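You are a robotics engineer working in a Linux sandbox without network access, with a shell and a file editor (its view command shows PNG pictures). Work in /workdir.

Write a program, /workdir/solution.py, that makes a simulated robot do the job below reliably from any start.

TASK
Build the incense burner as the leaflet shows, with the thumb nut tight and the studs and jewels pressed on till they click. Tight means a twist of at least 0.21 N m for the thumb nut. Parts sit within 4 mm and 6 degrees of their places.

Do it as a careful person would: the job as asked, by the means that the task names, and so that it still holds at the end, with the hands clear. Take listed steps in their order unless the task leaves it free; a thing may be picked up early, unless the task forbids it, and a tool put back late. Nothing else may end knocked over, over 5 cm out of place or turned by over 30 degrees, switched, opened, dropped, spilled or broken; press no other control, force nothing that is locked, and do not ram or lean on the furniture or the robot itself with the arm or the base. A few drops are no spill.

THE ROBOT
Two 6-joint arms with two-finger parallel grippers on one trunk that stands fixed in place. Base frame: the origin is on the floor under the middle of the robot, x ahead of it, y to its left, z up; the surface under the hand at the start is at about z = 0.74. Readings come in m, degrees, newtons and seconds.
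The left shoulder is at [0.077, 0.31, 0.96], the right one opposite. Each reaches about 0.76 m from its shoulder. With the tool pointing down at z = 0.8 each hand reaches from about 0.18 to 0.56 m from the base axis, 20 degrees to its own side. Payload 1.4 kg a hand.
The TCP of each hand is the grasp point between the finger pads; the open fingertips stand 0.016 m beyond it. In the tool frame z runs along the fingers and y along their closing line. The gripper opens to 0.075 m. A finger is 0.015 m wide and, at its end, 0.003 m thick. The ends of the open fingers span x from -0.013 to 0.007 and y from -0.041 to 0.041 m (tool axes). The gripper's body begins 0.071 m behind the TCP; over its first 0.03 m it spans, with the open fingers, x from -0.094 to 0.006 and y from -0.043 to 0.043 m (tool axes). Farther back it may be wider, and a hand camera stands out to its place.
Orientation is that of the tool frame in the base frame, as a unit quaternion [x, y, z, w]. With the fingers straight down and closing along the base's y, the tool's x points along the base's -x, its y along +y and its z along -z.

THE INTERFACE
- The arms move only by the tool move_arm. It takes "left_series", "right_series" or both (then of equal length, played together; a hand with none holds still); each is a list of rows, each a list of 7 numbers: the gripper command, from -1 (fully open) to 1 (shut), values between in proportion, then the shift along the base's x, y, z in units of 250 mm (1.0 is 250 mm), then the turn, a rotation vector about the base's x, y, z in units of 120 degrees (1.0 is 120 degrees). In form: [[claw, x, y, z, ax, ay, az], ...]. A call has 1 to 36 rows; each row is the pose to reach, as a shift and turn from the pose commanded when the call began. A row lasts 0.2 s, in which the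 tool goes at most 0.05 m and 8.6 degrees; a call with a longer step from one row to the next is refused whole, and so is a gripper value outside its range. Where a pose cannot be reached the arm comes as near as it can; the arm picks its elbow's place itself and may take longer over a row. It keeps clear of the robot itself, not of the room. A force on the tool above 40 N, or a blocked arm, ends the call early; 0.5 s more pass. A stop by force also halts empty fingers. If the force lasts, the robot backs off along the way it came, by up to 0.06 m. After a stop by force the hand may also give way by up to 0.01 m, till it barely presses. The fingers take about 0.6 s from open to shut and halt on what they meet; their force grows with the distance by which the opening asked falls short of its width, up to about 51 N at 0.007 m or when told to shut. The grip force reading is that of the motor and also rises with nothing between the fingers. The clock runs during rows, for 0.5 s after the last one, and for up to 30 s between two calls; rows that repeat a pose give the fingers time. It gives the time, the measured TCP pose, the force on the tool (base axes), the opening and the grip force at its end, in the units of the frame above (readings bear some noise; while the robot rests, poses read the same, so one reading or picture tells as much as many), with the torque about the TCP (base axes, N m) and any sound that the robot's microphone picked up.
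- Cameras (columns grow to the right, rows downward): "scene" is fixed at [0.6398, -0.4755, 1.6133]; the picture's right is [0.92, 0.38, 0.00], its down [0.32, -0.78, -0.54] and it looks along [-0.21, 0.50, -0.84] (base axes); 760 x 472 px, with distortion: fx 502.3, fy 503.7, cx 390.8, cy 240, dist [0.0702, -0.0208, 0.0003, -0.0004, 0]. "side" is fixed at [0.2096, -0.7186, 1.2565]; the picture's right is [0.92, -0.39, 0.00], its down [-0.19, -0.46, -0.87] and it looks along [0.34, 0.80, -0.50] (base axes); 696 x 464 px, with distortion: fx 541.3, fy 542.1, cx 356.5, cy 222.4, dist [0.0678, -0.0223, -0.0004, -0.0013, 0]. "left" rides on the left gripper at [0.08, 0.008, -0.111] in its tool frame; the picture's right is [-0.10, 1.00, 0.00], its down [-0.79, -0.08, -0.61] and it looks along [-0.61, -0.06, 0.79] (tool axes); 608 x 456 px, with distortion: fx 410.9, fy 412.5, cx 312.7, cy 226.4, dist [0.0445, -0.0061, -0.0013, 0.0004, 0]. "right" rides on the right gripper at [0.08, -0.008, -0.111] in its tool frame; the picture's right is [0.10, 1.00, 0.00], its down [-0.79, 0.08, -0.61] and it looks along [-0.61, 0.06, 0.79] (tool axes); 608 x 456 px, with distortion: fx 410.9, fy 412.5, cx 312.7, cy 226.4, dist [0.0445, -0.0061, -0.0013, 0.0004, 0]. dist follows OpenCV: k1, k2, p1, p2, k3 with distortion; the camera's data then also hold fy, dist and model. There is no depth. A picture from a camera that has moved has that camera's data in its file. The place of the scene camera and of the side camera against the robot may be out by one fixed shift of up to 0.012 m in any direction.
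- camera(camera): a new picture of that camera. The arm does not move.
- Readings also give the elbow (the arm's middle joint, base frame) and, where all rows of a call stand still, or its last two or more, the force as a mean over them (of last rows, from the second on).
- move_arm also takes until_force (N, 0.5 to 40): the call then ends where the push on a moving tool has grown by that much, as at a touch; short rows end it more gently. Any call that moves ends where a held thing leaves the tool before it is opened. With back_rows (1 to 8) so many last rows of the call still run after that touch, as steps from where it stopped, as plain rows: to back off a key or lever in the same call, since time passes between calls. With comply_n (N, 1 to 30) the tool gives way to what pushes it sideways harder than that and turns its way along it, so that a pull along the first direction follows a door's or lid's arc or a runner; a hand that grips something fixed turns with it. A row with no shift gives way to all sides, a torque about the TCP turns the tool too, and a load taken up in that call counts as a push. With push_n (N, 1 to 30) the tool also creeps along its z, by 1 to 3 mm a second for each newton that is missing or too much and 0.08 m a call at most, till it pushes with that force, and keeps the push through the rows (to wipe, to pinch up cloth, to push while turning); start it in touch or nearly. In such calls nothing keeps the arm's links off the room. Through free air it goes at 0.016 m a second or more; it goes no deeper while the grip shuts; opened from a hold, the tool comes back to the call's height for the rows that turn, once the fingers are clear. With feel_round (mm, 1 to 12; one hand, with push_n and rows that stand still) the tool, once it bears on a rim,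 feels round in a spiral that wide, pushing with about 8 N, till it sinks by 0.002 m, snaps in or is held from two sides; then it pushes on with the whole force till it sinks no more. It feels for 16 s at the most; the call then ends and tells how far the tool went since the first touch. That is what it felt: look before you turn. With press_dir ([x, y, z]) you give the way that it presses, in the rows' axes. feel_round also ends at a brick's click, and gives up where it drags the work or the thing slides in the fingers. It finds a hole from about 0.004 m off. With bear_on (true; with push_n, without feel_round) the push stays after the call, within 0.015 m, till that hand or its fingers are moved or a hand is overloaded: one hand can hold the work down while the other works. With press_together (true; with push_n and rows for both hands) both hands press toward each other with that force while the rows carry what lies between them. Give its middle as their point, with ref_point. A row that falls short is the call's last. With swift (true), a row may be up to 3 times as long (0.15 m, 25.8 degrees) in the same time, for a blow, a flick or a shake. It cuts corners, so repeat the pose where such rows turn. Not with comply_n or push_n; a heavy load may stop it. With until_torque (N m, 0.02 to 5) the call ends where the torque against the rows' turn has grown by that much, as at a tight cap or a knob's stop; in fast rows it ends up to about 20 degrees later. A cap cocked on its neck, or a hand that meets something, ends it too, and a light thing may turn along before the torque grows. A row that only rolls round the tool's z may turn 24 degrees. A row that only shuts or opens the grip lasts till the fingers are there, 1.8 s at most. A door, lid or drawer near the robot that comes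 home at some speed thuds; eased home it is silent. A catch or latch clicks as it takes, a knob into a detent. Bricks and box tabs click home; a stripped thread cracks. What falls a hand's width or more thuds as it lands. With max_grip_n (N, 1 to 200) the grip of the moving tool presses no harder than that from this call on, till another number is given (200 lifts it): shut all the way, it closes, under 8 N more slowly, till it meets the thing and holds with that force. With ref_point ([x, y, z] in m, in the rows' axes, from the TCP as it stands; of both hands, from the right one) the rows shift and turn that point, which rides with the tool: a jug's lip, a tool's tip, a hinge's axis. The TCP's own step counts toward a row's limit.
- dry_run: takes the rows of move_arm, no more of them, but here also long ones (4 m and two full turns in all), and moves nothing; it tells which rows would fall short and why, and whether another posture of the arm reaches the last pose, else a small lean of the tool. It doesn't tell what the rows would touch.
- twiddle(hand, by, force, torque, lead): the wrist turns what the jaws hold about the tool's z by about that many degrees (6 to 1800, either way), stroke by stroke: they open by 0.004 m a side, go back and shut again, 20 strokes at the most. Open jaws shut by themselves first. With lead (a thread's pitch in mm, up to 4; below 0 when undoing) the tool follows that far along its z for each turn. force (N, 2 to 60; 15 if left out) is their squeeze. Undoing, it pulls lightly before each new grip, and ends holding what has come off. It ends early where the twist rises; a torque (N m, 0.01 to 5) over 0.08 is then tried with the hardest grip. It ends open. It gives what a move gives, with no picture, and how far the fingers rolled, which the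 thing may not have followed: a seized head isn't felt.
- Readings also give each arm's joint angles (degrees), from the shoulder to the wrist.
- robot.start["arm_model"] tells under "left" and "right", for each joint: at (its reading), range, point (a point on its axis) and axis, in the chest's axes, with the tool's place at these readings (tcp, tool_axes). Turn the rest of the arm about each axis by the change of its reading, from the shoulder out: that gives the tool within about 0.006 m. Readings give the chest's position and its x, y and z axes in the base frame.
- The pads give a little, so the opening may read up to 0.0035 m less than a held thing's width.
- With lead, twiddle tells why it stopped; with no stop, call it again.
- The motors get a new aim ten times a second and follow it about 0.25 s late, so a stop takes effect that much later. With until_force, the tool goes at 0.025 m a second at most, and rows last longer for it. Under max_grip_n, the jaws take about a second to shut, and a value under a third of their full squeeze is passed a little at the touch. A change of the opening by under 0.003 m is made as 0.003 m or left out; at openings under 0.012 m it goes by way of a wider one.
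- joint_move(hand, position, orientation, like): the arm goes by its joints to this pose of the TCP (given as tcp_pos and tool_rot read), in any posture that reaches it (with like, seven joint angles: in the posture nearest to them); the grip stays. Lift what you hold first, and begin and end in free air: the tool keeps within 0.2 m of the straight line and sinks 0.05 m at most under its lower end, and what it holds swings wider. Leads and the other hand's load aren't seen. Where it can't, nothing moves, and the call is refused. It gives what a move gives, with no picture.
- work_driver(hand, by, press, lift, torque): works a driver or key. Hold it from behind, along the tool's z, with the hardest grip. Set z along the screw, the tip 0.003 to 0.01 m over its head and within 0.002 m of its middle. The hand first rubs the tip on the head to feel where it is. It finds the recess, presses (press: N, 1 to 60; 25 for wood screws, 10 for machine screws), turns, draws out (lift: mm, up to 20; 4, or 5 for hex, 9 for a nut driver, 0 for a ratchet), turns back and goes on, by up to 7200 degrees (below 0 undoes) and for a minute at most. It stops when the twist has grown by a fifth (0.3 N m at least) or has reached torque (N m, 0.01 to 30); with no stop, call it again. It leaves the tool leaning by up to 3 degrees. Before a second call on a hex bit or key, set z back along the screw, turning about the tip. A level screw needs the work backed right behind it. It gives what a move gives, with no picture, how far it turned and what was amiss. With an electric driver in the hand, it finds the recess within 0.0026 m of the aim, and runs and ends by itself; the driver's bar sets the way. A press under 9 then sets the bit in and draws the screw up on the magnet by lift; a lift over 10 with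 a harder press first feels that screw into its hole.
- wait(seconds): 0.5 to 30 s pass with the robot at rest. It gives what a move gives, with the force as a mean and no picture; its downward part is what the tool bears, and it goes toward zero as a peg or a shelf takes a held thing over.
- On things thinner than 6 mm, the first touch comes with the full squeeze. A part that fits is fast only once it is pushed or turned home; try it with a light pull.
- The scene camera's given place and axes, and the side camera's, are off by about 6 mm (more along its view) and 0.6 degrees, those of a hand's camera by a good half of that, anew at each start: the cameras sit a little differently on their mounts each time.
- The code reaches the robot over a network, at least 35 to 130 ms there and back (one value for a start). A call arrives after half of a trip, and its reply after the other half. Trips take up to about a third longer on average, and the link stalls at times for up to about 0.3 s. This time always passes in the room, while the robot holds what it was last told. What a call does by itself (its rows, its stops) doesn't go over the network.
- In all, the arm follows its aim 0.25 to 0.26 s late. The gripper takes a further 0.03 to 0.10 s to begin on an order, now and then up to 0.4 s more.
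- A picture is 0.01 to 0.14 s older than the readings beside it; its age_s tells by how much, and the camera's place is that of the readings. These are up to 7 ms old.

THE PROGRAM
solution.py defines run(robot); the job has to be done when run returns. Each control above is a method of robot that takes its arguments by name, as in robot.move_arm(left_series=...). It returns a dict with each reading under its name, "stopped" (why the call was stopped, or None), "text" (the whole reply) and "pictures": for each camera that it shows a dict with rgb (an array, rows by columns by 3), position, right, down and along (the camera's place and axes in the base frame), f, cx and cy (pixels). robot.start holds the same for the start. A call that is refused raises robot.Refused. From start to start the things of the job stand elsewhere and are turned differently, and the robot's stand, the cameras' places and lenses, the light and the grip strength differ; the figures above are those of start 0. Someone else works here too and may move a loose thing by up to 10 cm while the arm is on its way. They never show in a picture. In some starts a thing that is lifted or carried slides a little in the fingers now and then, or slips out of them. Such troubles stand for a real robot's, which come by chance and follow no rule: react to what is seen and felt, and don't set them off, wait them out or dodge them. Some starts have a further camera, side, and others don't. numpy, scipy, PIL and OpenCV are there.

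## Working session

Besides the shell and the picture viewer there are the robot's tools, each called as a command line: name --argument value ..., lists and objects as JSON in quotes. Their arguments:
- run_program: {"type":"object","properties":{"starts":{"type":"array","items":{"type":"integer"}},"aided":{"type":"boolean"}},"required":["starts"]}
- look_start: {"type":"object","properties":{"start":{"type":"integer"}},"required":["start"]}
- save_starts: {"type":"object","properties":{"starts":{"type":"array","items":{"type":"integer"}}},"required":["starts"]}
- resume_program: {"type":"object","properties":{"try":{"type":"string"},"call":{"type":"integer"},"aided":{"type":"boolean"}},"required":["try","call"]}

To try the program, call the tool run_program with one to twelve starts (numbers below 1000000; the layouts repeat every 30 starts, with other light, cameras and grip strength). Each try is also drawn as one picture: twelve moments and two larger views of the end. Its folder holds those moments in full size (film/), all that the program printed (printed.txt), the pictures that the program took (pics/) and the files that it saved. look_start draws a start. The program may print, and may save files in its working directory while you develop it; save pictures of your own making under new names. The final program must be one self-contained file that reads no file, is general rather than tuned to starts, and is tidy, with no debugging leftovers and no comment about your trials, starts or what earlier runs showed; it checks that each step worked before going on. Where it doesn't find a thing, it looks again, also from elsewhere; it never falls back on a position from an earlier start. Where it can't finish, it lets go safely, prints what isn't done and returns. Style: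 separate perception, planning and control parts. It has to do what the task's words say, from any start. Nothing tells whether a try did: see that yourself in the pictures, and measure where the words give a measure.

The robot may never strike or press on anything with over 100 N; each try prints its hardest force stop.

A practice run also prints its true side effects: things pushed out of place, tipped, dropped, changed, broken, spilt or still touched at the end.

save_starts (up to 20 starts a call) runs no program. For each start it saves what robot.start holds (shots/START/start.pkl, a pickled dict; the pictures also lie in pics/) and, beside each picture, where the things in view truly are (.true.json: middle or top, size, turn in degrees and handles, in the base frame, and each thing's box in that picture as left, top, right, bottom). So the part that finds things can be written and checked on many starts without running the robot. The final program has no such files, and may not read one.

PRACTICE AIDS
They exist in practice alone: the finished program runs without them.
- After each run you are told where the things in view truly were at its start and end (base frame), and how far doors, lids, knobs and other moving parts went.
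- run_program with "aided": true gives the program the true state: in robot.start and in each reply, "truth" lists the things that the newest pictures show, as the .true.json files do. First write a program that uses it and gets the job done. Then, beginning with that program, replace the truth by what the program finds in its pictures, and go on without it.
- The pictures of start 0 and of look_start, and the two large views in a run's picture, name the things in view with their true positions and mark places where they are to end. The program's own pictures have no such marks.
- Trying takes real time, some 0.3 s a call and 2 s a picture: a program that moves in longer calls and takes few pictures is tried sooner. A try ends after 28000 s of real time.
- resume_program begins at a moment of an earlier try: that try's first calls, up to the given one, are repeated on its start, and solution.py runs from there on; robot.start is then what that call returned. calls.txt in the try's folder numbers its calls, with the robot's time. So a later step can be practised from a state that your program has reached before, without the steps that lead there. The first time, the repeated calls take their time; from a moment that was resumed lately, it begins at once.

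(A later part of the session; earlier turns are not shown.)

run_program --starts '[233,234,235,236,237,238,239,240,241,242,243,244]'

```text
start 233: the program ran to its end; ended at 6377 s after 3320 calls; force stops 0; side effects: bu body on the floor; picture: runs/044_start233/film.png
truly, at the start (base frame, m): burner foot middle [0.5, 0.018, 0.822], turned -90.0 degrees; brass band middle [0.472, 0.365, 0.745], turned -179.0 degrees; turned bead middle [0.446, 0.273, 0.756], turned -7.0 degrees; brass band middle [0.344, 0.018, 0.745], turned 132.0 degrees; flared neck middle [0.376, 0.268, 0.752], turned 92.0 degrees; square capital middle [0.545, 0.215, 0.753], turned -174.0 degrees; thick washer middle [0.555, 0.459, 0.743], turned -146.0 degrees; burner body middle [0.63, -0.147, 0.79], turned -85.0 degrees; brass liner middle [0.629, -0.283, 0.758], turned -172.0 degrees; iron grate middle [0.313, -0.166, 0.75], turned 22.0 degrees; pierced lid middle [0.498, -0.105, 0.766], turned 176.0 degrees; thumb nut middle [0.612, 0.366, 0.747], turned 142.0 degrees; brass corner stud middle [0.323, 0.145, 0.749], turned -35.0 degrees; red jewel middle [0.535, 0.304, 0.746], turned 7.0 degrees; brass corner stud middle [0.537, -0.222, 0.749], turned -38.0 degrees; red jewel middle [0.57, 0.136, 0.746], turned 132.0 degrees
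truly, at the end (base frame, m): burner foot middle [0.365, 0.054, 0.822], turned -180.0 degrees; brass band middle [0.364, 0.054, 0.831], turned 151.0 degrees; turned bead middle [0.365, 0.054, 0.81], turned -98.0 degrees; brass band middle [0.365, 0.054, 0.789], turned -139.0 degrees; square capital middle [0.364, 0.054, 0.872], turned -180.0 degrees; thick washer middle [0.364, 0.054, 0.888], turned 158.0 degrees; burner body middle [0.269, 0.36, 0.038], turned -63.0 degrees; brass liner middle [0.629, -0.283, 0.758], turned -172.0 degrees; iron grate middle [0.313, -0.166, 0.75], turned 22.0 degrees; pierced lid middle [0.498, -0.105, 0.766], turned 176.0 degrees; thumb nut middle [0.365, 0.054, 0.899], turned 66.0 degrees; brass corner stud middle [0.307, 0.112, 0.761], turned 99.0 degrees; red jewel middle [0.328, 0.054, 0.776], turned -129.0 degrees; brass corner stud middle [0.423, -0.004, 0.761], turned 176.0 degrees; red jewel middle [0.365, 0.016, 0.776], turned 20.0 degrees; brass corner stud middle [0.307, -0.004, 0.761], turned -140.0 degrees
The incense burner is not finished from this step of the leaflet on: could not fit 1 more body: no further body is to be seen.

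start 234: the program ran to its end; ended at 1616 s after 1109 calls; force stops 0; side effects: none; picture: runs/044_start234/film.png
truly, at the start (base frame, m): burner foot middle [0.5, 0.068, 0.822], turned -90.0 degrees; brass band middle [0.435, 0.184, 0.745], turned 54.0 degrees; turned bead middle [0.339, 0.371, 0.756], turned -76.0 degrees; brass band middle [0.476, -0.048, 0.745], turned 95.0 degrees; flared neck middle [0.497, 0.416, 0.752], turned 51.0 degrees; square capital middle [0.634, 0.302, 0.753], turned -139.0 degrees; thick washer middle [0.667, 0.413, 0.743], turned -166.0 degrees; burner body middle [0.582, -0.082, 0.79], turned -120.0 degrees; brass liner middle [0.755, -0.206, 0.758], turned 131.0 degrees; iron grate middle [0.477, -0.13, 0.75], turned 23.0 degrees; pierced lid middle [0.424, -0.312, 0.766], turned 77.0 degrees; thumb nut middle [0.66, 0.118, 0.747], turned 165.0 degrees; brass corner stud middle [0.556, -0.179, 0.749], turned -48.0 degrees; red jewel middle [0.354, 0.18, 0.746], turned -7.0 degrees; brass corner stud middle [0.348, 0.134, 0.749], turned 10.0 degrees; red jewel middle [0.625, 0.202, 0.746], turned -112.0 degrees
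truly, at the end (base frame, m): burner foot middle [0.348, 0.045, 0.822], turned 180.0 degrees; brass band middle [0.349, 0.046, 0.789], turned -127.0 degrees; turned bead middle [0.348, 0.045, 0.81], turned 134.0 degrees; square capital middle [0.348, 0.045, 0.872], turned 90.0 degrees; thick washer middle [0.349, 0.044, 0.888], turned 124.0 degrees; burner body middle [0.348, 0.045, 0.919], turned -90.0 degrees; brass liner middle [0.348, 0.045, 0.944], turned -179.0 degrees; iron grate middle [0.347, 0.044, 0.94], turned 69.0 degrees; pierced lid middle [0.348, 0.045, 0.981], turned 91.0 degrees; thumb nut middle [0.348, 0.045, 0.899], turned 40.0 degrees; red jewel middle [0.311, 0.045, 0.776], turned -138.0 degrees; brass corner stud middle [0.406, -0.014, 0.761], turned 39.0 degrees; brass corner stud middle [0.407, 0.102, 0.761], turned 88.0 degrees; red jewel middle [0.348, 0.007, 0.776], turned -126.0 degrees; brass corner stud middle [0.29, -0.013, 0.761], turned 55.0 degrees; red jewel middle [0.386, 0.044, 0.776], turned -1.0 degrees
The incense burner is built.

start 235: the program ran to its end; ended at 1604 s after 1137 calls; force stops 0; side effects: none; picture: runs/044_start235/film.png
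truly, at the start (base frame, m): burner foot middle [0.5, 0.068, 0.822], turned -90.0 degrees; brass band middle [0.507, 0.244, 0.745], turned -160.0 degrees; turned bead middle [0.411, 0.491, 0.756], turned 108.0 degrees; brass band middle [0.565, 0.383, 0.745], turned 26.0 degrees; flared neck middle [0.319, 0.276, 0.752], turned -76.0 degrees; square capital middle [0.656, 0.237, 0.753], turned -84.0 degrees; thick washer middle [0.382, 0.128, 0.743], turned -124.0 degrees; burner body middle [0.637, -0.096, 0.79], turned 75.0 degrees; brass liner middle [0.498, -0.153, 0.758], turned 74.0 degrees; iron grate middle [0.318, -0.065, 0.75], turned -81.0 degrees; pierced lid middle [0.654, 0.11, 0.766], turned 100.0 degrees; thumb nut middle [0.449, 0.295, 0.747], turned -91.0 degrees; brass corner stud middle [0.388, -0.269, 0.749], turned -20.0 degrees; red jewel middle [0.374, 0.352, 0.746], turned -160.0 degrees; brass corner stud middle [0.656, -0.188, 0.749], turned 57.0 degrees; red jewel middle [0.382, 0.076, 0.746], turned -167.0 degrees
truly, at the end (base frame, m): burner foot middle [0.378, 0.068, 0.822], turned -179.0 degrees; brass band middle [0.377, 0.067, 0.789], turned -172.0 degrees; turned bead middle [0.377, 0.068, 0.81], turned 154.0 degrees; square capital middle [0.378, 0.068, 0.872], turned -89.0 degrees; burner body middle [0.377, 0.068, 0.919], turned 92.0 degrees; brass liner middle [0.377, 0.067, 0.944], turned -177.0 degrees; pierced lid middle [0.377, 0.067, 0.981], turned 93.0 degrees; brass corner stud middle [0.437, 0.011, 0.761], turned 88.0 degrees; red jewel middle [0.379, 0.031, 0.776], turned 99.0 degrees; brass corner stud middle [0.435, 0.127, 0.762], turned -31.0 degrees; brass corner stud middle [0.321, 0.009, 0.762], turned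 129.0 degrees; red jewel middle [0.415, 0.069, 0.776], turned -146.0 degrees; brass corner stud middle [0.319, 0.125, 0.761], turned 19.0 degrees; stud block middle [0.395, -0.132, 0.746], turned -90.0 degrees
The incense burner is built.

start 236: the program ran to its end; ended at 1480 s after 1010 calls; force stops 0; side effects: none; picture: runs/044_start236/film.png
truly, at the start (base frame, m): burner foot middle [0.5, 0.018, 0.822], turned -90.0 degrees; brass band middle [0.606, 0.115, 0.745], turned -176.0 degrees; turned bead middle [0.624, 0.278, 0.756], turned 123.0 degrees; brass band middle [0.433, 0.14, 0.745], turned -150.0 degrees; flared neck middle [0.607, 0.424, 0.752], turned -179.0 degrees; square capital middle [0.32, 0.196, 0.753], turned 90.0 degrees; thick washer middle [0.531, 0.435, 0.743], turned -3.0 degrees; burner body middle [0.686, -0.196, 0.79], turned -131.0 degrees; brass liner middle [0.697, -0.335, 0.758], turned -149.0 degrees; iron grate middle [0.556, -0.277, 0.75], turned 19.0 degrees; pierced lid middle [0.317, -0.254, 0.766], turned -128.0 degrees; thumb nut middle [0.449, 0.292, 0.747], turned -87.0 degrees; brass corner stud middle [0.428, -0.347, 0.749], turned -8.0 degrees; red jewel middle [0.355, 0.018, 0.746], turned -134.0 degrees; brass corner stud middle [0.433, -0.112, 0.749], turned -142.0 degrees; red jewel middle [0.536, -0.139, 0.746], turned -105.0 degrees
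truly, at the end (base frame, m): burner foot middle [0.359, 0.028, 0.822], turned 179.0 degrees; brass band middle [0.357, 0.027, 0.831], turned -176.0 degrees; turned bead middle [0.358, 0.027, 0.81], turned -57.0 degrees; brass band middle [0.36, 0.028, 0.789], turned 44.0 degrees; flared neck middle [0.358, 0.027, 0.848], turned 121.0 degrees; square capital middle [0.359, 0.028, 0.872], turned 0.0 degrees; thick washer middle [0.358, 0.028, 0.888], turned -72.0 degrees; burner body middle [0.359, 0.027, 0.92], turned -89.0 degrees; brass liner middle [0.358, 0.028, 0.944], turned -89.0 degrees; iron grate middle [0.358, 0.027, 0.94], turned 79.0 degrees; pierced lid middle [0.358, 0.027, 0.981], turned -179.0 degrees; thumb nut middle [0.359, 0.028, 0.899], turned -119.0 degrees; red jewel middle [0.396, 0.027, 0.776], turned 144.0 degrees; brass corner stud middle [0.301, 0.086, 0.761], turned -130.0 degrees; red jewel middle [0.359, 0.065, 0.776], turned -37.0 degrees; brass corner stud middle [0.416, -0.031, 0.761], turned -50.0 degrees
The incense burner is built.

start 237: the program ran to its end; ended at 7316 s after 3671 calls; force stops 0; side effects: none; picture: runs/044_start237/film.png
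truly, at the start (base frame, m): burner foot middle [0.481, 0.119, 0.822], turned -169.0 degrees; brass band middle [0.336, 0.152, 0.745], turned -105.0 degrees; turned bead middle [0.488, 0.531, 0.756], turned -128.0 degrees; brass band middle [0.306, -0.003, 0.745], turned 56.0 degrees; flared neck middle [0.445, 0.274, 0.752], turned 89.0 degrees; square capital middle [0.6, 0.28, 0.753], turned -89.0 degrees; thick washer middle [0.468, 0.4, 0.743], turned -95.0 degrees; burner body middle [0.611, -0.055, 0.79], turned -90.0 degrees; brass liner middle [0.491, -0.253, 0.758], turned 29.0 degrees; iron grate middle [0.474, -0.038, 0.75], turned -153.0 degrees; pierced lid middle [0.333, -0.241, 0.766], turned -126.0 degrees; thumb nut middle [0.561, 0.402, 0.747], turned 105.0 degrees; brass corner stud middle [0.608, -0.244, 0.749], turned 170.0 degrees; red jewel middle [0.621, 0.368, 0.746], turned 66.0 degrees; brass corner stud middle [0.365, 0.111, 0.749], turned 84.0 degrees; red jewel middle [0.415, 0.474, 0.746], turned 152.0 degrees
truly, at the end (base frame, m): burner foot middle [0.359, 0.069, 0.828], turned 1.0 degrees; brass band middle [0.318, 0.137, 0.745], turned -90.0 degrees; turned bead middle [0.359, 0.069, 0.816], turned 5.0 degrees; brass band middle [0.359, 0.071, 0.795], turned 0.0 degrees; flared neck middle [0.445, 0.274, 0.752], turned 89.0 degrees; square capital middle [0.6, 0.28, 0.753], turned -89.0 degrees; thick washer middle [0.468, 0.4, 0.743], turned -95.0 degrees; burner body middle [0.611, -0.055, 0.79], turned -90.0 degrees; brass liner middle [0.491, -0.253, 0.758], turned 29.0 degrees; iron grate middle [0.474, -0.038, 0.75], turned -153.0 degrees; pierced lid middle [0.333, -0.241, 0.766], turned -126.0 degrees; thumb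 nut middle [0.561, 0.402, 0.747], turned 105.0 degrees; brass corner stud middle [0.3, 0.131, 0.773], turned 115.0 degrees; red jewel middle [0.36, 0.036, 0.779], turned -40.0 degrees; brass corner stud middle [0.302, 0.015, 0.763], turned 8.0 degrees; red jewel middle [0.396, 0.074, 0.782], turned 55.0 degrees
The incense burner is not finished from this step of the leaflet on: could not fit 1 more band: no further band is to be seen.

start 238: the program ran to its end; ended at 1598 s after 1081 calls; force stops 0; side effects: none; picture: runs/044_start238/film.png
truly, at the start (base frame, m): burner foot middle [0.5, 0.068, 0.822], turned -90.0 degrees; brass band middle [0.371, 0.03, 0.745], turned -136.0 degrees; turned bead middle [0.621, 0.504, 0.756], turned -46.0 degrees; brass band middle [0.61, -0.014, 0.745], turned -115.0 degrees; flared neck middle [0.485, 0.336, 0.752], turned 70.0 degrees; square capital middle [0.61, 0.262, 0.753], turned -99.0 degrees; thick washer middle [0.428, 0.409, 0.743], turned -119.0 degrees; burner body middle [0.613, -0.101, 0.79], turned -180.0 degrees; brass liner middle [0.486, -0.179, 0.758], turned 83.0 degrees; iron grate middle [0.658, 0.111, 0.75], turned -80.0 degrees; pierced lid middle [0.582, -0.232, 0.766], turned -91.0 degrees; thumb nut middle [0.387, 0.235, 0.747], turned 42.0 degrees; brass corner stud middle [0.516, -0.039, 0.749], turned 32.0 degrees; red jewel middle [0.284, 0.239, 0.746], turned 13.0 degrees; brass corner stud middle [0.344, 0.164, 0.749], turned 155.0 degrees; red jewel middle [0.424, 0.314, 0.746], turned 43.0 degrees
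truly, at the end (base frame, m): burner foot middle [0.384, 0.029, 0.822], turned -179.0 degrees; square capital middle [0.384, 0.029, 0.872], turned -88.0 degrees; burner body middle [0.382, 0.028, 0.919], turned -179.0 degrees; brass liner middle [0.382, 0.028, 0.944], turned 91.0 degrees; iron grate middle [0.383, 0.029, 0.94], turned -64.0 degrees; pierced lid middle [0.382, 0.028, 0.981], turned -89.0 degrees; thumb nut middle [0.384, 0.029, 0.899], turned 16.0 degrees; brass corner stud middle [0.441, 0.088, 0.761], turned 47.0 degrees; red jewel middle [0.383, 0.066, 0.776], turned 52.0 degrees; brass corner stud middle [0.325, 0.086, 0.761], turned -127.0 degrees; brass corner stud middle [0.327, -0.03, 0.762], turned -24.0 degrees; red jewel middle [0.421, 0.029, 0.776], turned 93.0 degrees; brass corner stud middle [0.443, -0.028, 0.762], turned 78.0 degrees; red jewel middle [0.346, 0.028, 0.776], turned -44.0 degrees; stud block middle [0.395, -0.132, 0.746], turned -90.0 degrees
The incense burner is built.

start 239: the program ran to its end; ended at 2323 s after 1445 calls; force stops 0; side effects: none; picture: runs/044_start239/film.png
truly, at the start (base frame, m): burner foot middle [0.5, -0.082, 0.822], turned -90.0 degrees; brass band middle [0.305, -0.071, 0.745], turned -85.0 degrees; turned bead middle [0.443, 0.054, 0.756], turned 97.0 degrees; brass band middle [0.476, -0.266, 0.745], turned 169.0 degrees; flared neck middle [0.532, 0.323, 0.752], turned 53.0 degrees; square capital middle [0.573, 0.104, 0.753], turned -178.0 degrees; thick washer middle [0.492, 0.15, 0.743], turned -117.0 degrees; burner body middle [0.629, -0.23, 0.79], turned 133.0 degrees; brass liner middle [0.672, -0.418, 0.758], turned 102.0 degrees; iron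 grate middle [0.316, -0.366, 0.75], turned 95.0 degrees; pierced lid middle [0.326, -0.19, 0.766], turned 101.0 degrees; thumb nut middle [0.436, 0.13, 0.747], turned 44.0 degrees; brass corner stud middle [0.436, -0.181, 0.749], turned 163.0 degrees; red jewel middle [0.517, -0.179, 0.746], turned 1.0 degrees; brass corner stud middle [0.387, -0.061, 0.749], turned 141.0 degrees; red jewel middle [0.375, 0.056, 0.746], turned -111.0 degrees
truly, at the end (base frame, m): burner foot middle [0.374, -0.027, 0.822], turned 2.0 degrees; brass band middle [0.374, -0.025, 0.789], turned 139.0 degrees; turned bead middle [0.374, -0.027, 0.81], turned -21.0 degrees; brass band middle [0.374, -0.026, 0.831], turned -144.0 degrees; square capital middle [0.374, -0.027, 0.872], turned 91.0 degrees; burner body middle [0.375, -0.026, 0.919], turned -88.0 degrees; brass liner middle [0.374, -0.026, 0.944], turned 92.0 degrees; iron grate middle [0.357, -0.342, 0.757], turned 110.0 degrees; pierced lid middle [0.5, -0.212, 0.766], turned -29.0 degrees; brass corner stud middle [0.433, -0.083, 0.762], turned 146.0 degrees; red jewel middle [0.375, -0.064, 0.776], turned -8.0 degrees; red jewel middle [0.373, 0.011, 0.776], turned -26.0 degrees; brass corner stud middle [0.43, 0.033, 0.761], turned 156.0 degrees; red jewel middle [0.411, -0.025, 0.776], turned -122.0 degrees; brass corner stud middle [0.317, -0.086, 0.761], turned -159.0 degrees; red jewel middle [0.336, -0.028, 0.776], turned -25.0 degrees
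The incense burner is not finished from this step of the leaflet on: could not fit 1 more grate: the grate is not where it was.

start 240: the program ran to its end; ended at 1654 s after 1125 calls; force stops 3, the hardest at 45 N; side effects: none; picture: runs/044_start240/film.png
truly, at the start (base frame, m): burner foot middle [0.5, 0.018, 0.822], turned -90.0 degrees; brass band middle [0.386, 0.267, 0.745], turned -54.0 degrees; turned bead middle [0.473, 0.218, 0.756], turned 84.0 degrees; brass band middle [0.468, 0.153, 0.745], turned -20.0 degrees; flared neck middle [0.617, 0.318, 0.752], turned -56.0 degrees; square capital middle [0.562, 0.174, 0.753], turned -98.0 degrees; thick washer middle [0.47, 0.327, 0.743], turned -98.0 degrees; burner body middle [0.483, -0.287, 0.79], turned 172.0 degrees; brass liner middle [0.687, -0.225, 0.758], turned -71.0 degrees; iron grate middle [0.323, -0.145, 0.75], turned -74.0 degrees; pierced lid middle [0.621, -0.117, 0.766], turned 13.0 degrees; thumb nut middle [0.395, 0.191, 0.747], turned -48.0 degrees; brass corner stud middle [0.463, -0.119, 0.749], turned -60.0 degrees; red jewel middle [0.344, 0.075, 0.746], turned 11.0 degrees; brass corner stud middle [0.629, -0.023, 0.749], turned 75.0 degrees; red jewel middle [0.339, -0.205, 0.746], turned -173.0 degrees
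truly, at the end (base frame, m): burner foot middle [0.343, -0.009, 0.822], turned 0.0 degrees; brass band middle [0.343, -0.009, 0.789], turned 109.0 degrees; turned bead middle [0.343, -0.009, 0.81], turned -69.0 degrees; brass band middle [0.343, -0.008, 0.831], turned -79.0 degrees; flared neck middle [0.344, -0.009, 0.848], turned -102.0 degrees; square capital middle [0.343, -0.009, 0.872], turned -90.0 degrees; thick washer middle [0.343, -0.008, 0.888], turned -155.0 degrees; burner body middle [0.343, -0.009, 0.919], turned -179.0 degrees; brass liner middle [0.343, -0.008, 0.944], turned -89.0 degrees; iron grate middle [0.343, -0.01, 0.94], turned -75.0 degrees; pierced lid middle [0.342, -0.008, 0.981], turned 1.0 degrees; thumb nut middle [0.343, -0.009, 0.899], turned -76.0 degrees; brass corner stud middle [0.401, 0.05, 0.761], turned -21.0 degrees; red jewel middle [0.381, -0.009, 0.776], turned 75.0 degrees; brass corner stud middle [0.285, -0.067, 0.762], turned -137.0 degrees; red jewel middle [0.306, -0.009, 0.776], turned -59.0 degrees
The incense burner is built.

start 241: the program ran to its end; ended at 1604 s after 1111 calls; force stops 0; side effects: none; picture: runs/044_start241/film.png
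truly, at the start (base frame, m): burner foot middle [0.5, -0.032, 0.822], turned -90.0 degrees; brass band middle [0.386, 0.093, 0.745], turned 18.0 degrees; turned bead middle [0.527, 0.353, 0.756], turned -29.0 degrees; brass band middle [0.645, 0.02, 0.745], turned -134.0 degrees; flared neck middle [0.359, 0.167, 0.752], turned 165.0 degrees; square capital middle [0.56, 0.126, 0.753], turned -173.0 degrees; thick washer middle [0.515, 0.209, 0.743], turned -56.0 degrees; burner body middle [0.583, -0.25, 0.79], turned -73.0 degrees; brass liner middle [0.734, -0.405, 0.758], turned 56.0 degrees; iron grate middle [0.625, -0.055, 0.75], turned 143.0 degrees; pierced lid middle [0.465, -0.18, 0.766], turned -91.0 degrees; thumb nut middle [0.377, 0.241, 0.747], turned -164.0 degrees; brass corner stud middle [0.333, -0.264, 0.749], turned -131.0 degrees; red jewel middle [0.61, -0.142, 0.746], turned -90.0 degrees; brass corner stud middle [0.409, -0.431, 0.749], turned 20.0 degrees; red jewel middle [0.454, 0.167, 0.746], turned -175.0 degrees
truly, at the end (base frame, m): burner foot middle [0.368, 0.025, 0.822], turned -91.0 degrees; brass band middle [0.369, 0.026, 0.789], turned -101.0 degrees; turned bead middle [0.369, 0.025, 0.81], turned -89.0 degrees; brass band middle [0.369, 0.025, 0.831], turned -152.0 degrees; flared neck middle [0.368, 0.025, 0.847], turned 149.0 degrees; square capital middle [0.368, 0.025, 0.872], turned 179.0 degrees; thick washer middle [0.369, 0.025, 0.888], turned -97.0 degrees; burner body middle [0.368, 0.024, 0.919], turned -2.0 degrees; brass liner middle [0.368, 0.023, 0.944], turned 178.0 degrees; iron grate middle [0.367, 0.022, 0.94], turned 156.0 degrees; pierced lid middle [0.367, 0.023, 0.981], turned -93.0 degrees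; thumb nut middle [0.368, 0.025, 0.899], turned 153.0 degrees; brass corner stud middle [0.426, -0.034, 0.761], turned -75.0 degrees; red jewel middle [0.368, -0.012, 0.776], turned -143.0 degrees; brass corner stud middle [0.311, 0.084, 0.761], turned -12.0 degrees; red jewel middle [0.331, 0.026, 0.776], turned 70.0 degrees
The incense burner is built.

start 242: the program ran to its end; ended at 1508 s after 1045 calls; force stops 0; side effects: none; picture: runs/044_start242/film.png
truly, at the start (base frame, m): burner foot middle [0.5, 0.018, 0.822], turned -90.0 degrees; brass band middle [0.605, 0.133, 0.745], turned -54.0 degrees; turned bead middle [0.35, 0.11, 0.756], turned -71.0 degrees; brass band middle [0.444, 0.391, 0.745], turned 86.0 degrees; flared neck middle [0.35, 0.327, 0.752], turned -64.0 degrees; square capital middle [0.493, 0.287, 0.753], turned -83.0 degrees; thick washer middle [0.638, 0.25, 0.743], turned 92.0 degrees; burner body middle [0.611, -0.176, 0.79], turned -39.0 degrees; brass liner middle [0.607, -0.315, 0.758], turned 53.0 degrees; iron grate middle [0.39, -0.31, 0.75], turned -130.0 degrees; pierced lid middle [0.502, -0.142, 0.766], turned -91.0 degrees; thumb nut middle [0.608, 0.196, 0.747], turned 118.0 degrees; brass corner stud middle [0.366, 0.005, 0.749], turned 163.0 degrees; red jewel middle [0.491, 0.137, 0.746], turned -175.0 degrees; brass corner stud middle [0.461, -0.228, 0.749], turned -105.0 degrees; red jewel middle [0.35, 0.188, 0.746], turned -32.0 degrees
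truly, at the end (base frame, m): burner foot middle [0.372, 0.049, 0.822], turned 89.0 degrees; turned bead middle [0.372, 0.048, 0.81], turned -163.0 degrees; brass band middle [0.372, 0.049, 0.789], turned -20.0 degrees; square capital middle [0.372, 0.049, 0.872], turned -91.0 degrees; thick washer middle [0.372, 0.048, 0.888], turned 49.0 degrees; burner body middle [0.373, 0.05, 0.919], turned -2.0 degrees; brass liner middle [0.372, 0.05, 0.944], turned 178.0 degrees; iron grate middle [0.373, 0.049, 0.94], turned -72.0 degrees; pierced lid middle [0.372, 0.048, 0.981], turned -92.0 degrees; thumb nut middle [0.372, 0.049, 0.899], turned -15.0 degrees; brass corner stud middle [0.428, -0.011, 0.762], turned -68.0 degrees; red jewel middle [0.371, 0.011, 0.776], turned 96.0 degrees; brass corner stud middle [0.431, 0.105, 0.761], turned 98.0 degrees; red jewel middle [0.409, 0.048, 0.776], turned -104.0 degrees; brass corner stud middle [0.312, -0.008, 0.761], turned 157.0 degrees; red jewel middle [0.334, 0.049, 0.776], turned -8.0 degrees
The incense burner is built.

start 243: the program ran to its end; ended at 1489 s after 1005 calls; force stops 0; side effects: none; picture: runs/044_start243/film.png
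truly, at the start (base frame, m): burner foot middle [0.5, 0.118, 0.822], turned -90.0 degrees; brass band middle [0.49, 0.438, 0.745], turned -45.0 degrees; turned bead middle [0.377, 0.427, 0.756], turned -5.0 degrees; brass band middle [0.541, 0.54, 0.745], turned -16.0 degrees; flared neck middle [0.634, 0.181, 0.752], turned 125.0 degrees; square capital middle [0.604, 0.424, 0.753], turned -49.0 degrees; thick washer middle [0.546, 0.263, 0.743], turned 166.0 degrees; burner body middle [0.534, -0.1, 0.79], turned -86.0 degrees; brass liner middle [0.672, -0.185, 0.758], turned -32.0 degrees; iron grate middle [0.439, -0.264, 0.75], turned -84.0 degrees; pierced lid middle [0.333, 0.186, 0.766], turned 35.0 degrees; thumb nut middle [0.471, 0.283, 0.747], turned -162.0 degrees; brass corner stud middle [0.534, 0.222, 0.749], turned 149.0 degrees; red jewel middle [0.303, 0.028, 0.746], turned 99.0 degrees; brass corner stud middle [0.53, 0.02, 0.749], turned 2.0 degrees; red jewel middle [0.303, -0.031, 0.746], turned -12.0 degrees
truly, at the end (base frame, m): burner foot middle [0.376, 0.085, 0.822], turned 180.0 degrees; brass band middle [0.376, 0.085, 0.789], turned -75.0 degrees; turned bead middle [0.376, 0.085, 0.81], turned 10.0 degrees; square capital middle [0.376, 0.085, 0.872], turned -89.0 degrees; burner body middle [0.377, 0.085, 0.919], turned 1.0 degrees; brass liner middle [0.377, 0.084, 0.944], turned 91.0 degrees; iron grate middle [0.376, 0.085, 0.94], turned -53.0 degrees; pierced lid middle [0.377, 0.086, 0.981], turned 1.0 degrees; brass corner stud middle [0.318, 0.143, 0.761], turned -109.0 degrees; red jewel middle [0.338, 0.085, 0.776], turned -7.0 degrees; brass corner stud middle [0.434, 0.027, 0.761], turned 160.0 degrees; red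 jewel middle [0.413, 0.085, 0.776], turned -55.0 degrees; brass corner stud middle [0.318, 0.027, 0.761], turned 116.0 degrees; red jewel middle [0.376, 0.048, 0.776], turned 1.0 degrees; brass corner stud middle [0.434, 0.143, 0.762], turned 125.0 degrees; stud block middle [0.395, -0.082, 0.746], turned -90.0 degrees
The incense burner is built.

start 244: the program ran to its end; ended at 1708 s after 1129 calls; force stops 0; side effects: none; picture: runs/044_start244/film.png
truly, at the start (base frame, m): burner foot middle [0.488, 0.106, 0.822], turned -115.0 degrees; brass band middle [0.711, 0.344, 0.745], turned -162.0 degrees; turned bead middle [0.708, 0.417, 0.756], turned -89.0 degrees; brass band middle [0.48, 0.432, 0.745], turned -15.0 degrees; flared neck middle [0.62, 0.395, 0.752], turned -165.0 degrees; square capital middle [0.534, 0.271, 0.753], turned -83.0 degrees; thick washer middle [0.582, 0.489, 0.743], turned -40.0 degrees; burner body middle [0.645, -0.028, 0.79], turned -90.0 degrees; brass liner middle [0.65, -0.188, 0.758], turned -4.0 degrees; iron grate middle [0.537, -0.305, 0.75], turned -11.0 degrees; pierced lid middle [0.455, -0.241, 0.766], turned -84.0 degrees; thumb nut middle [0.423, 0.277, 0.747], turned 14.0 degrees; brass corner stud middle [0.523, -0.095, 0.749], turned -127.0 degrees; red jewel middle [0.351, 0.329, 0.746], turned 101.0 degrees; brass corner stud middle [0.348, 0.043, 0.749], turned -176.0 degrees; red jewel middle [0.648, 0.132, 0.746], turned 78.0 degrees
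truly, at the end (base frame, m): burner foot middle [0.38, 0.085, 0.822], turned 179.0 degrees; brass band middle [0.38, 0.085, 0.831], turned 152.0 degrees; turned bead middle [0.38, 0.085, 0.81], turned -120.0 degrees; brass band middle [0.379, 0.085, 0.789], turned 118.0 degrees; square capital middle [0.38, 0.085, 0.872], turned -91.0 degrees; thick washer middle [0.379, 0.085, 0.888], turned -99.0 degrees; burner body middle [0.381, 0.084, 0.919], turned -90.0 degrees; brass liner middle [0.378, 0.083, 0.944], turned 90.0 degrees; iron grate middle [0.377, 0.084, 0.94], turned 18.0 degrees; pierced lid middle [0.378, 0.083, 0.981], turned 0.0 degrees; thumb nut middle [0.38, 0.085, 0.899], turned -24.0 degrees; brass corner stud middle [0.322, 0.144, 0.762], turned 20.0 degrees; red jewel middle [0.417, 0.084, 0.776], turned 38.0 degrees; brass corner stud middle [0.321, 0.028, 0.762], turned -118.0 degrees; red jewel middle [0.379, 0.047, 0.776], turned 19.0 degrees; brass corner stud middle [0.437, 0.026, 0.761], turned 132.0 degrees
The incense burner is built.
```

View /workdir/runs/044_start233/film.png

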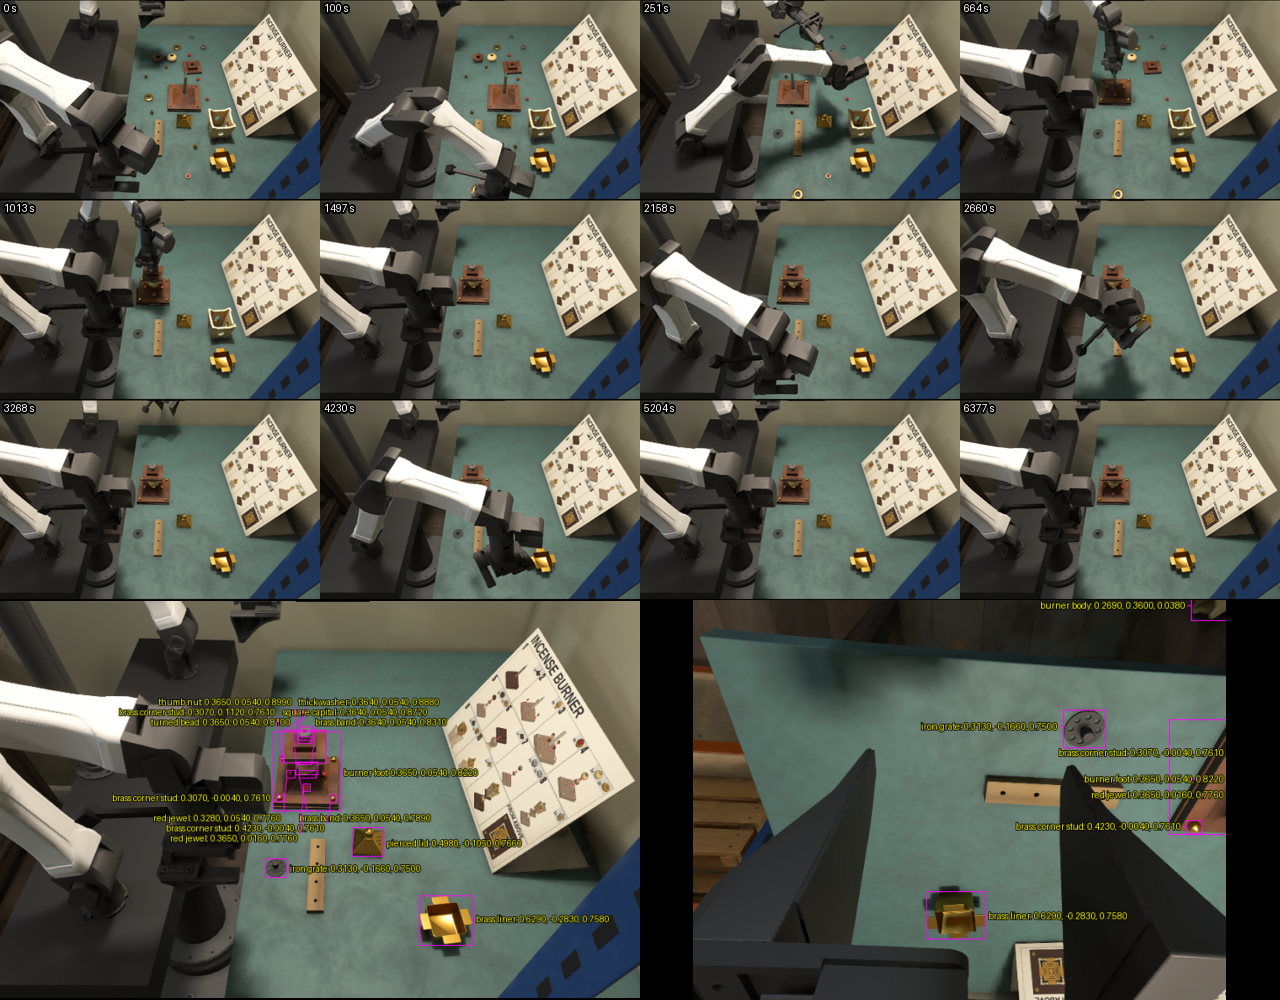

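```bash
cd /workdir; ls runs/044_start233; ls runs/044_start233/pics | wc -l; cat dev/v.py; awk 'NR%60==0' runs/044_start233/calls.txt | head -30
```

```text
calls.txt
film
film.png
pics
printed.txt
solution.py
2328
# usage: v.py cols run:item,item ...   item = CALL (raw picture, rotated upright) | CALL_name (overlay) 
import sys,glob,os,cv2,numpy as np
def raw(run,n):
    d=f'/workdir/runs/{run}';f=glob.glob(f'{d}/raw/{n:04d}_*.jpg')
    if not f:
        calls=[int(l.split()[0]) for l in open(d+'/calls.txt') if 'camera' in l]
        fs=[f for f in sorted(glob.glob(d+'/pics/*.png'),key=lambda f:int(os.path.basename(f).split('_')[0])) if not os.path.basename(f).startswith('000')];f=[fs[calls.index(n)-len(calls)]]
    im=cv2.imread(f[0]);im=(255*(im/255.)**.75).astype(np.uint8)
    if 'left' in f[0] or 'right' in f[0]: im=im[::-1,::-1].copy()
    s=float(os.environ.get('H',320))/im.shape[0];im=cv2.resize(im,None,fx=s,fy=s,interpolation=cv2.INTER_AREA)
    cv2.putText(im,f'{run} {n}',(3,14),0,.5,(0,255,255),1);return im
ims=[]
for a in sys.argv[2:]:
    run,items=a.split(':');run=os.path.basename(glob.glob(f'/workdir/runs/{run.replace("s","_start")}')[0])
    for it in items.split(','):
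        if '_' in it:
            n,name=it.split('_');ims+=[cv2.imread(f) for f in sorted(glob.glob(f'/workdir/runs/{run}/ov/{int(n):04d}_{name}*.jpg'))[:1]]
        else:
            try: ims.append(raw(run,int(it)))
            except Exception as e: print('no',it)
cols=int(sys.argv[1]);h=max(i.shape[0] for i in ims)
rows=[np.hstack([cv2.copyMakeBorder(i,0,h-i.shape[0],0,0,0) for i in ims[k:k+cols]]) for k in range(0,len(ims),cols)];w=max(r.shape[1] for r in rows)
cv2.imwrite('/workdir/dev/v.png',np.vstack([cv2.copyMakeBorder(r,0,0,0,w-r.shape[1],0) for r in rows]))
60 114.4 s move_arm
120 191.1 s move_arm
180 275.4 s move_arm
240 363.1 s move_arm
300 453.4 s move_arm
360 537.1 s move_arm
420 617.9 s move_arm
480 690.1 s move_arm
540 775.9 s move_arm
600 846.8 s move_arm
660 919.5 s camera
720 986.4 s camera
780 1097.3 s move_arm
840 1232.3 s move_arm
900 1327.8 s move_arm
960 1395.0 s move_arm
1020 1470.0 s camera
1080 1604.9 s camera
1140 1725.9 s camera
1200 1845.6 s move_arm
1260 1980.0 s move_arm
1320 2114.3 s move_arm
1380 2250.4 s move_arm
1440 2380.8 s camera
1500 2498.1 s camera
1560 2621.7 s move_arm
1620 2756.2 s move_arm
1680 2880.6 s move_arm
1740 3001.2 s move_arm
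1800 3129.5 s move_arm
```

```bash
cd /workdir; awk '$1>800 && $1<1030 && /camera/{printf "%s ",$1}' runs/044_start233/calls.txt; L=$(awk '$1>855 && $1<1025 && /camera/{print $1}' runs/044_start233/calls.txt | paste -sd,); H=150 python dev/v.py 8 044s233:$L
```

```text
801 812 823 833 844 854 865 872 913 915 916 920 922 929 931 933 935 941 945 948 952 954 956 958 963 966 968 975 977 980 981 982 984 991 994 998 1002 1006 1009 1013 1018 1020 1022 1024 1027 
```

View /workdir/dev/v.png

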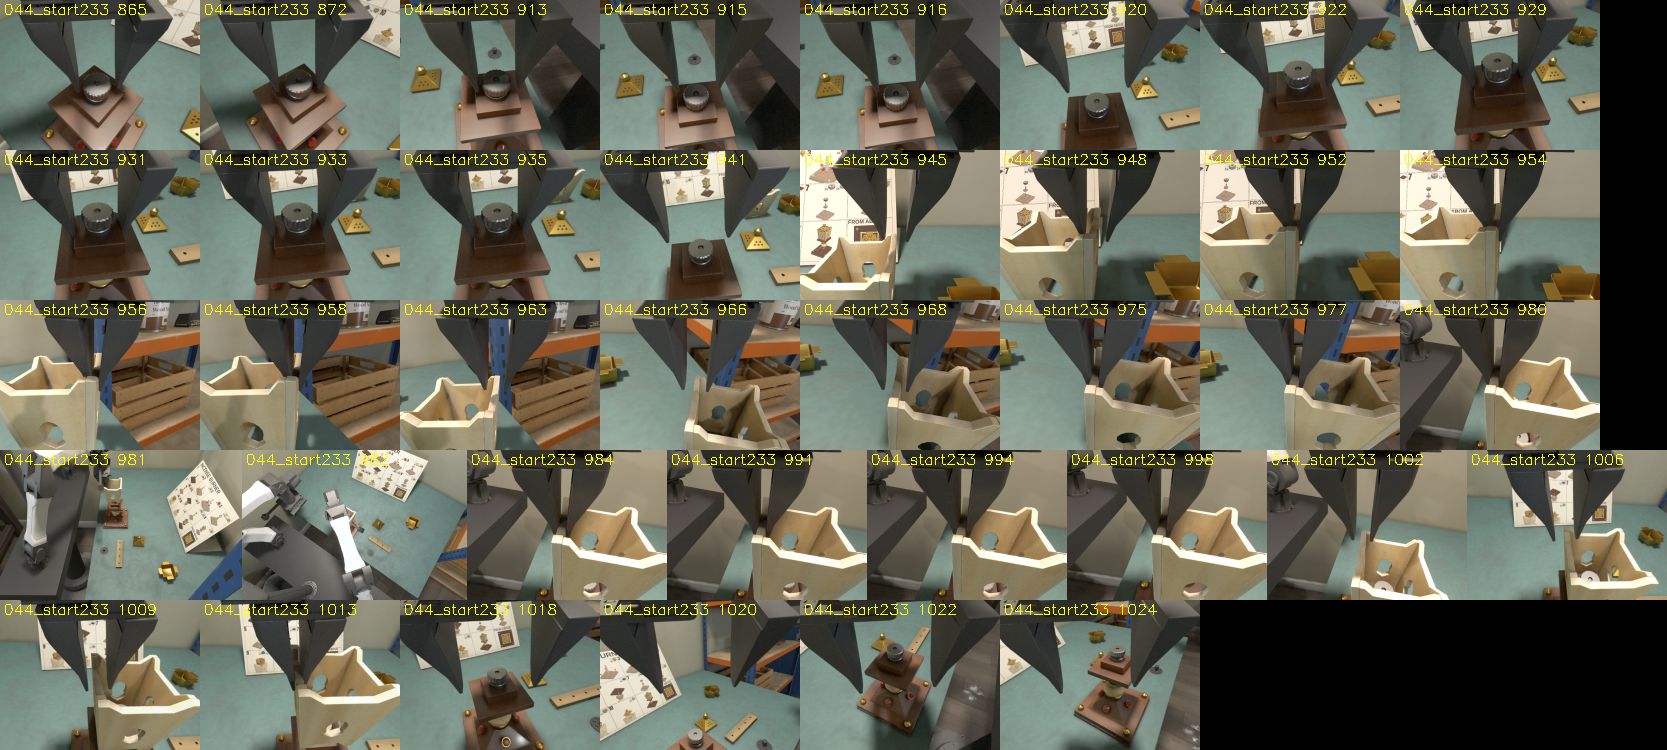

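```bash
cd /workdir; H=400 python dev/v.py 3 044s233:984,998,1002,1006,1009,1013; sed -n 978,1019p runs/044_start233/calls.txt | awk '{printf "%s:%s:%s ",$1,$2,substr($4,1,1)}'
```

```text
978:1415.5:m 979:1417.3:m 980:1417.3:c 981:1417.4:c 982:1417.5:c 983:1419.3:m 984:1419.4:c 985:1420.6:m 986:1421.6:m 987:1423.1:m 988:1427.3:m 989:1429.0:m 990:1430.6:m 991:1430.7:c 992:1432.5:m 993:1433.4:m 994:1433.5:c 995:1434.7:m 996:1436.3:m 997:1437.9:m 998:1437.9:c 999:1439.4:m 1000:1440.6:m 1001:1442.3:m 1002:1442.4:c 1003:1446.9:m 1004:1448.2:m 1005:1450.6:m 1006:1450.7:c 1007:1451.7:m 1008:1453.3:m 1009:1453.3:c 1010:1454.4:m 1011:1455.8:m 1012:1457.5:m 1013:1457.7:c 1014:1459.3:m 1015:1461.8:m 1016:1464.4:m 1017:1467.0:m 1018:1467.1:c 1019:1469.9:m 
```

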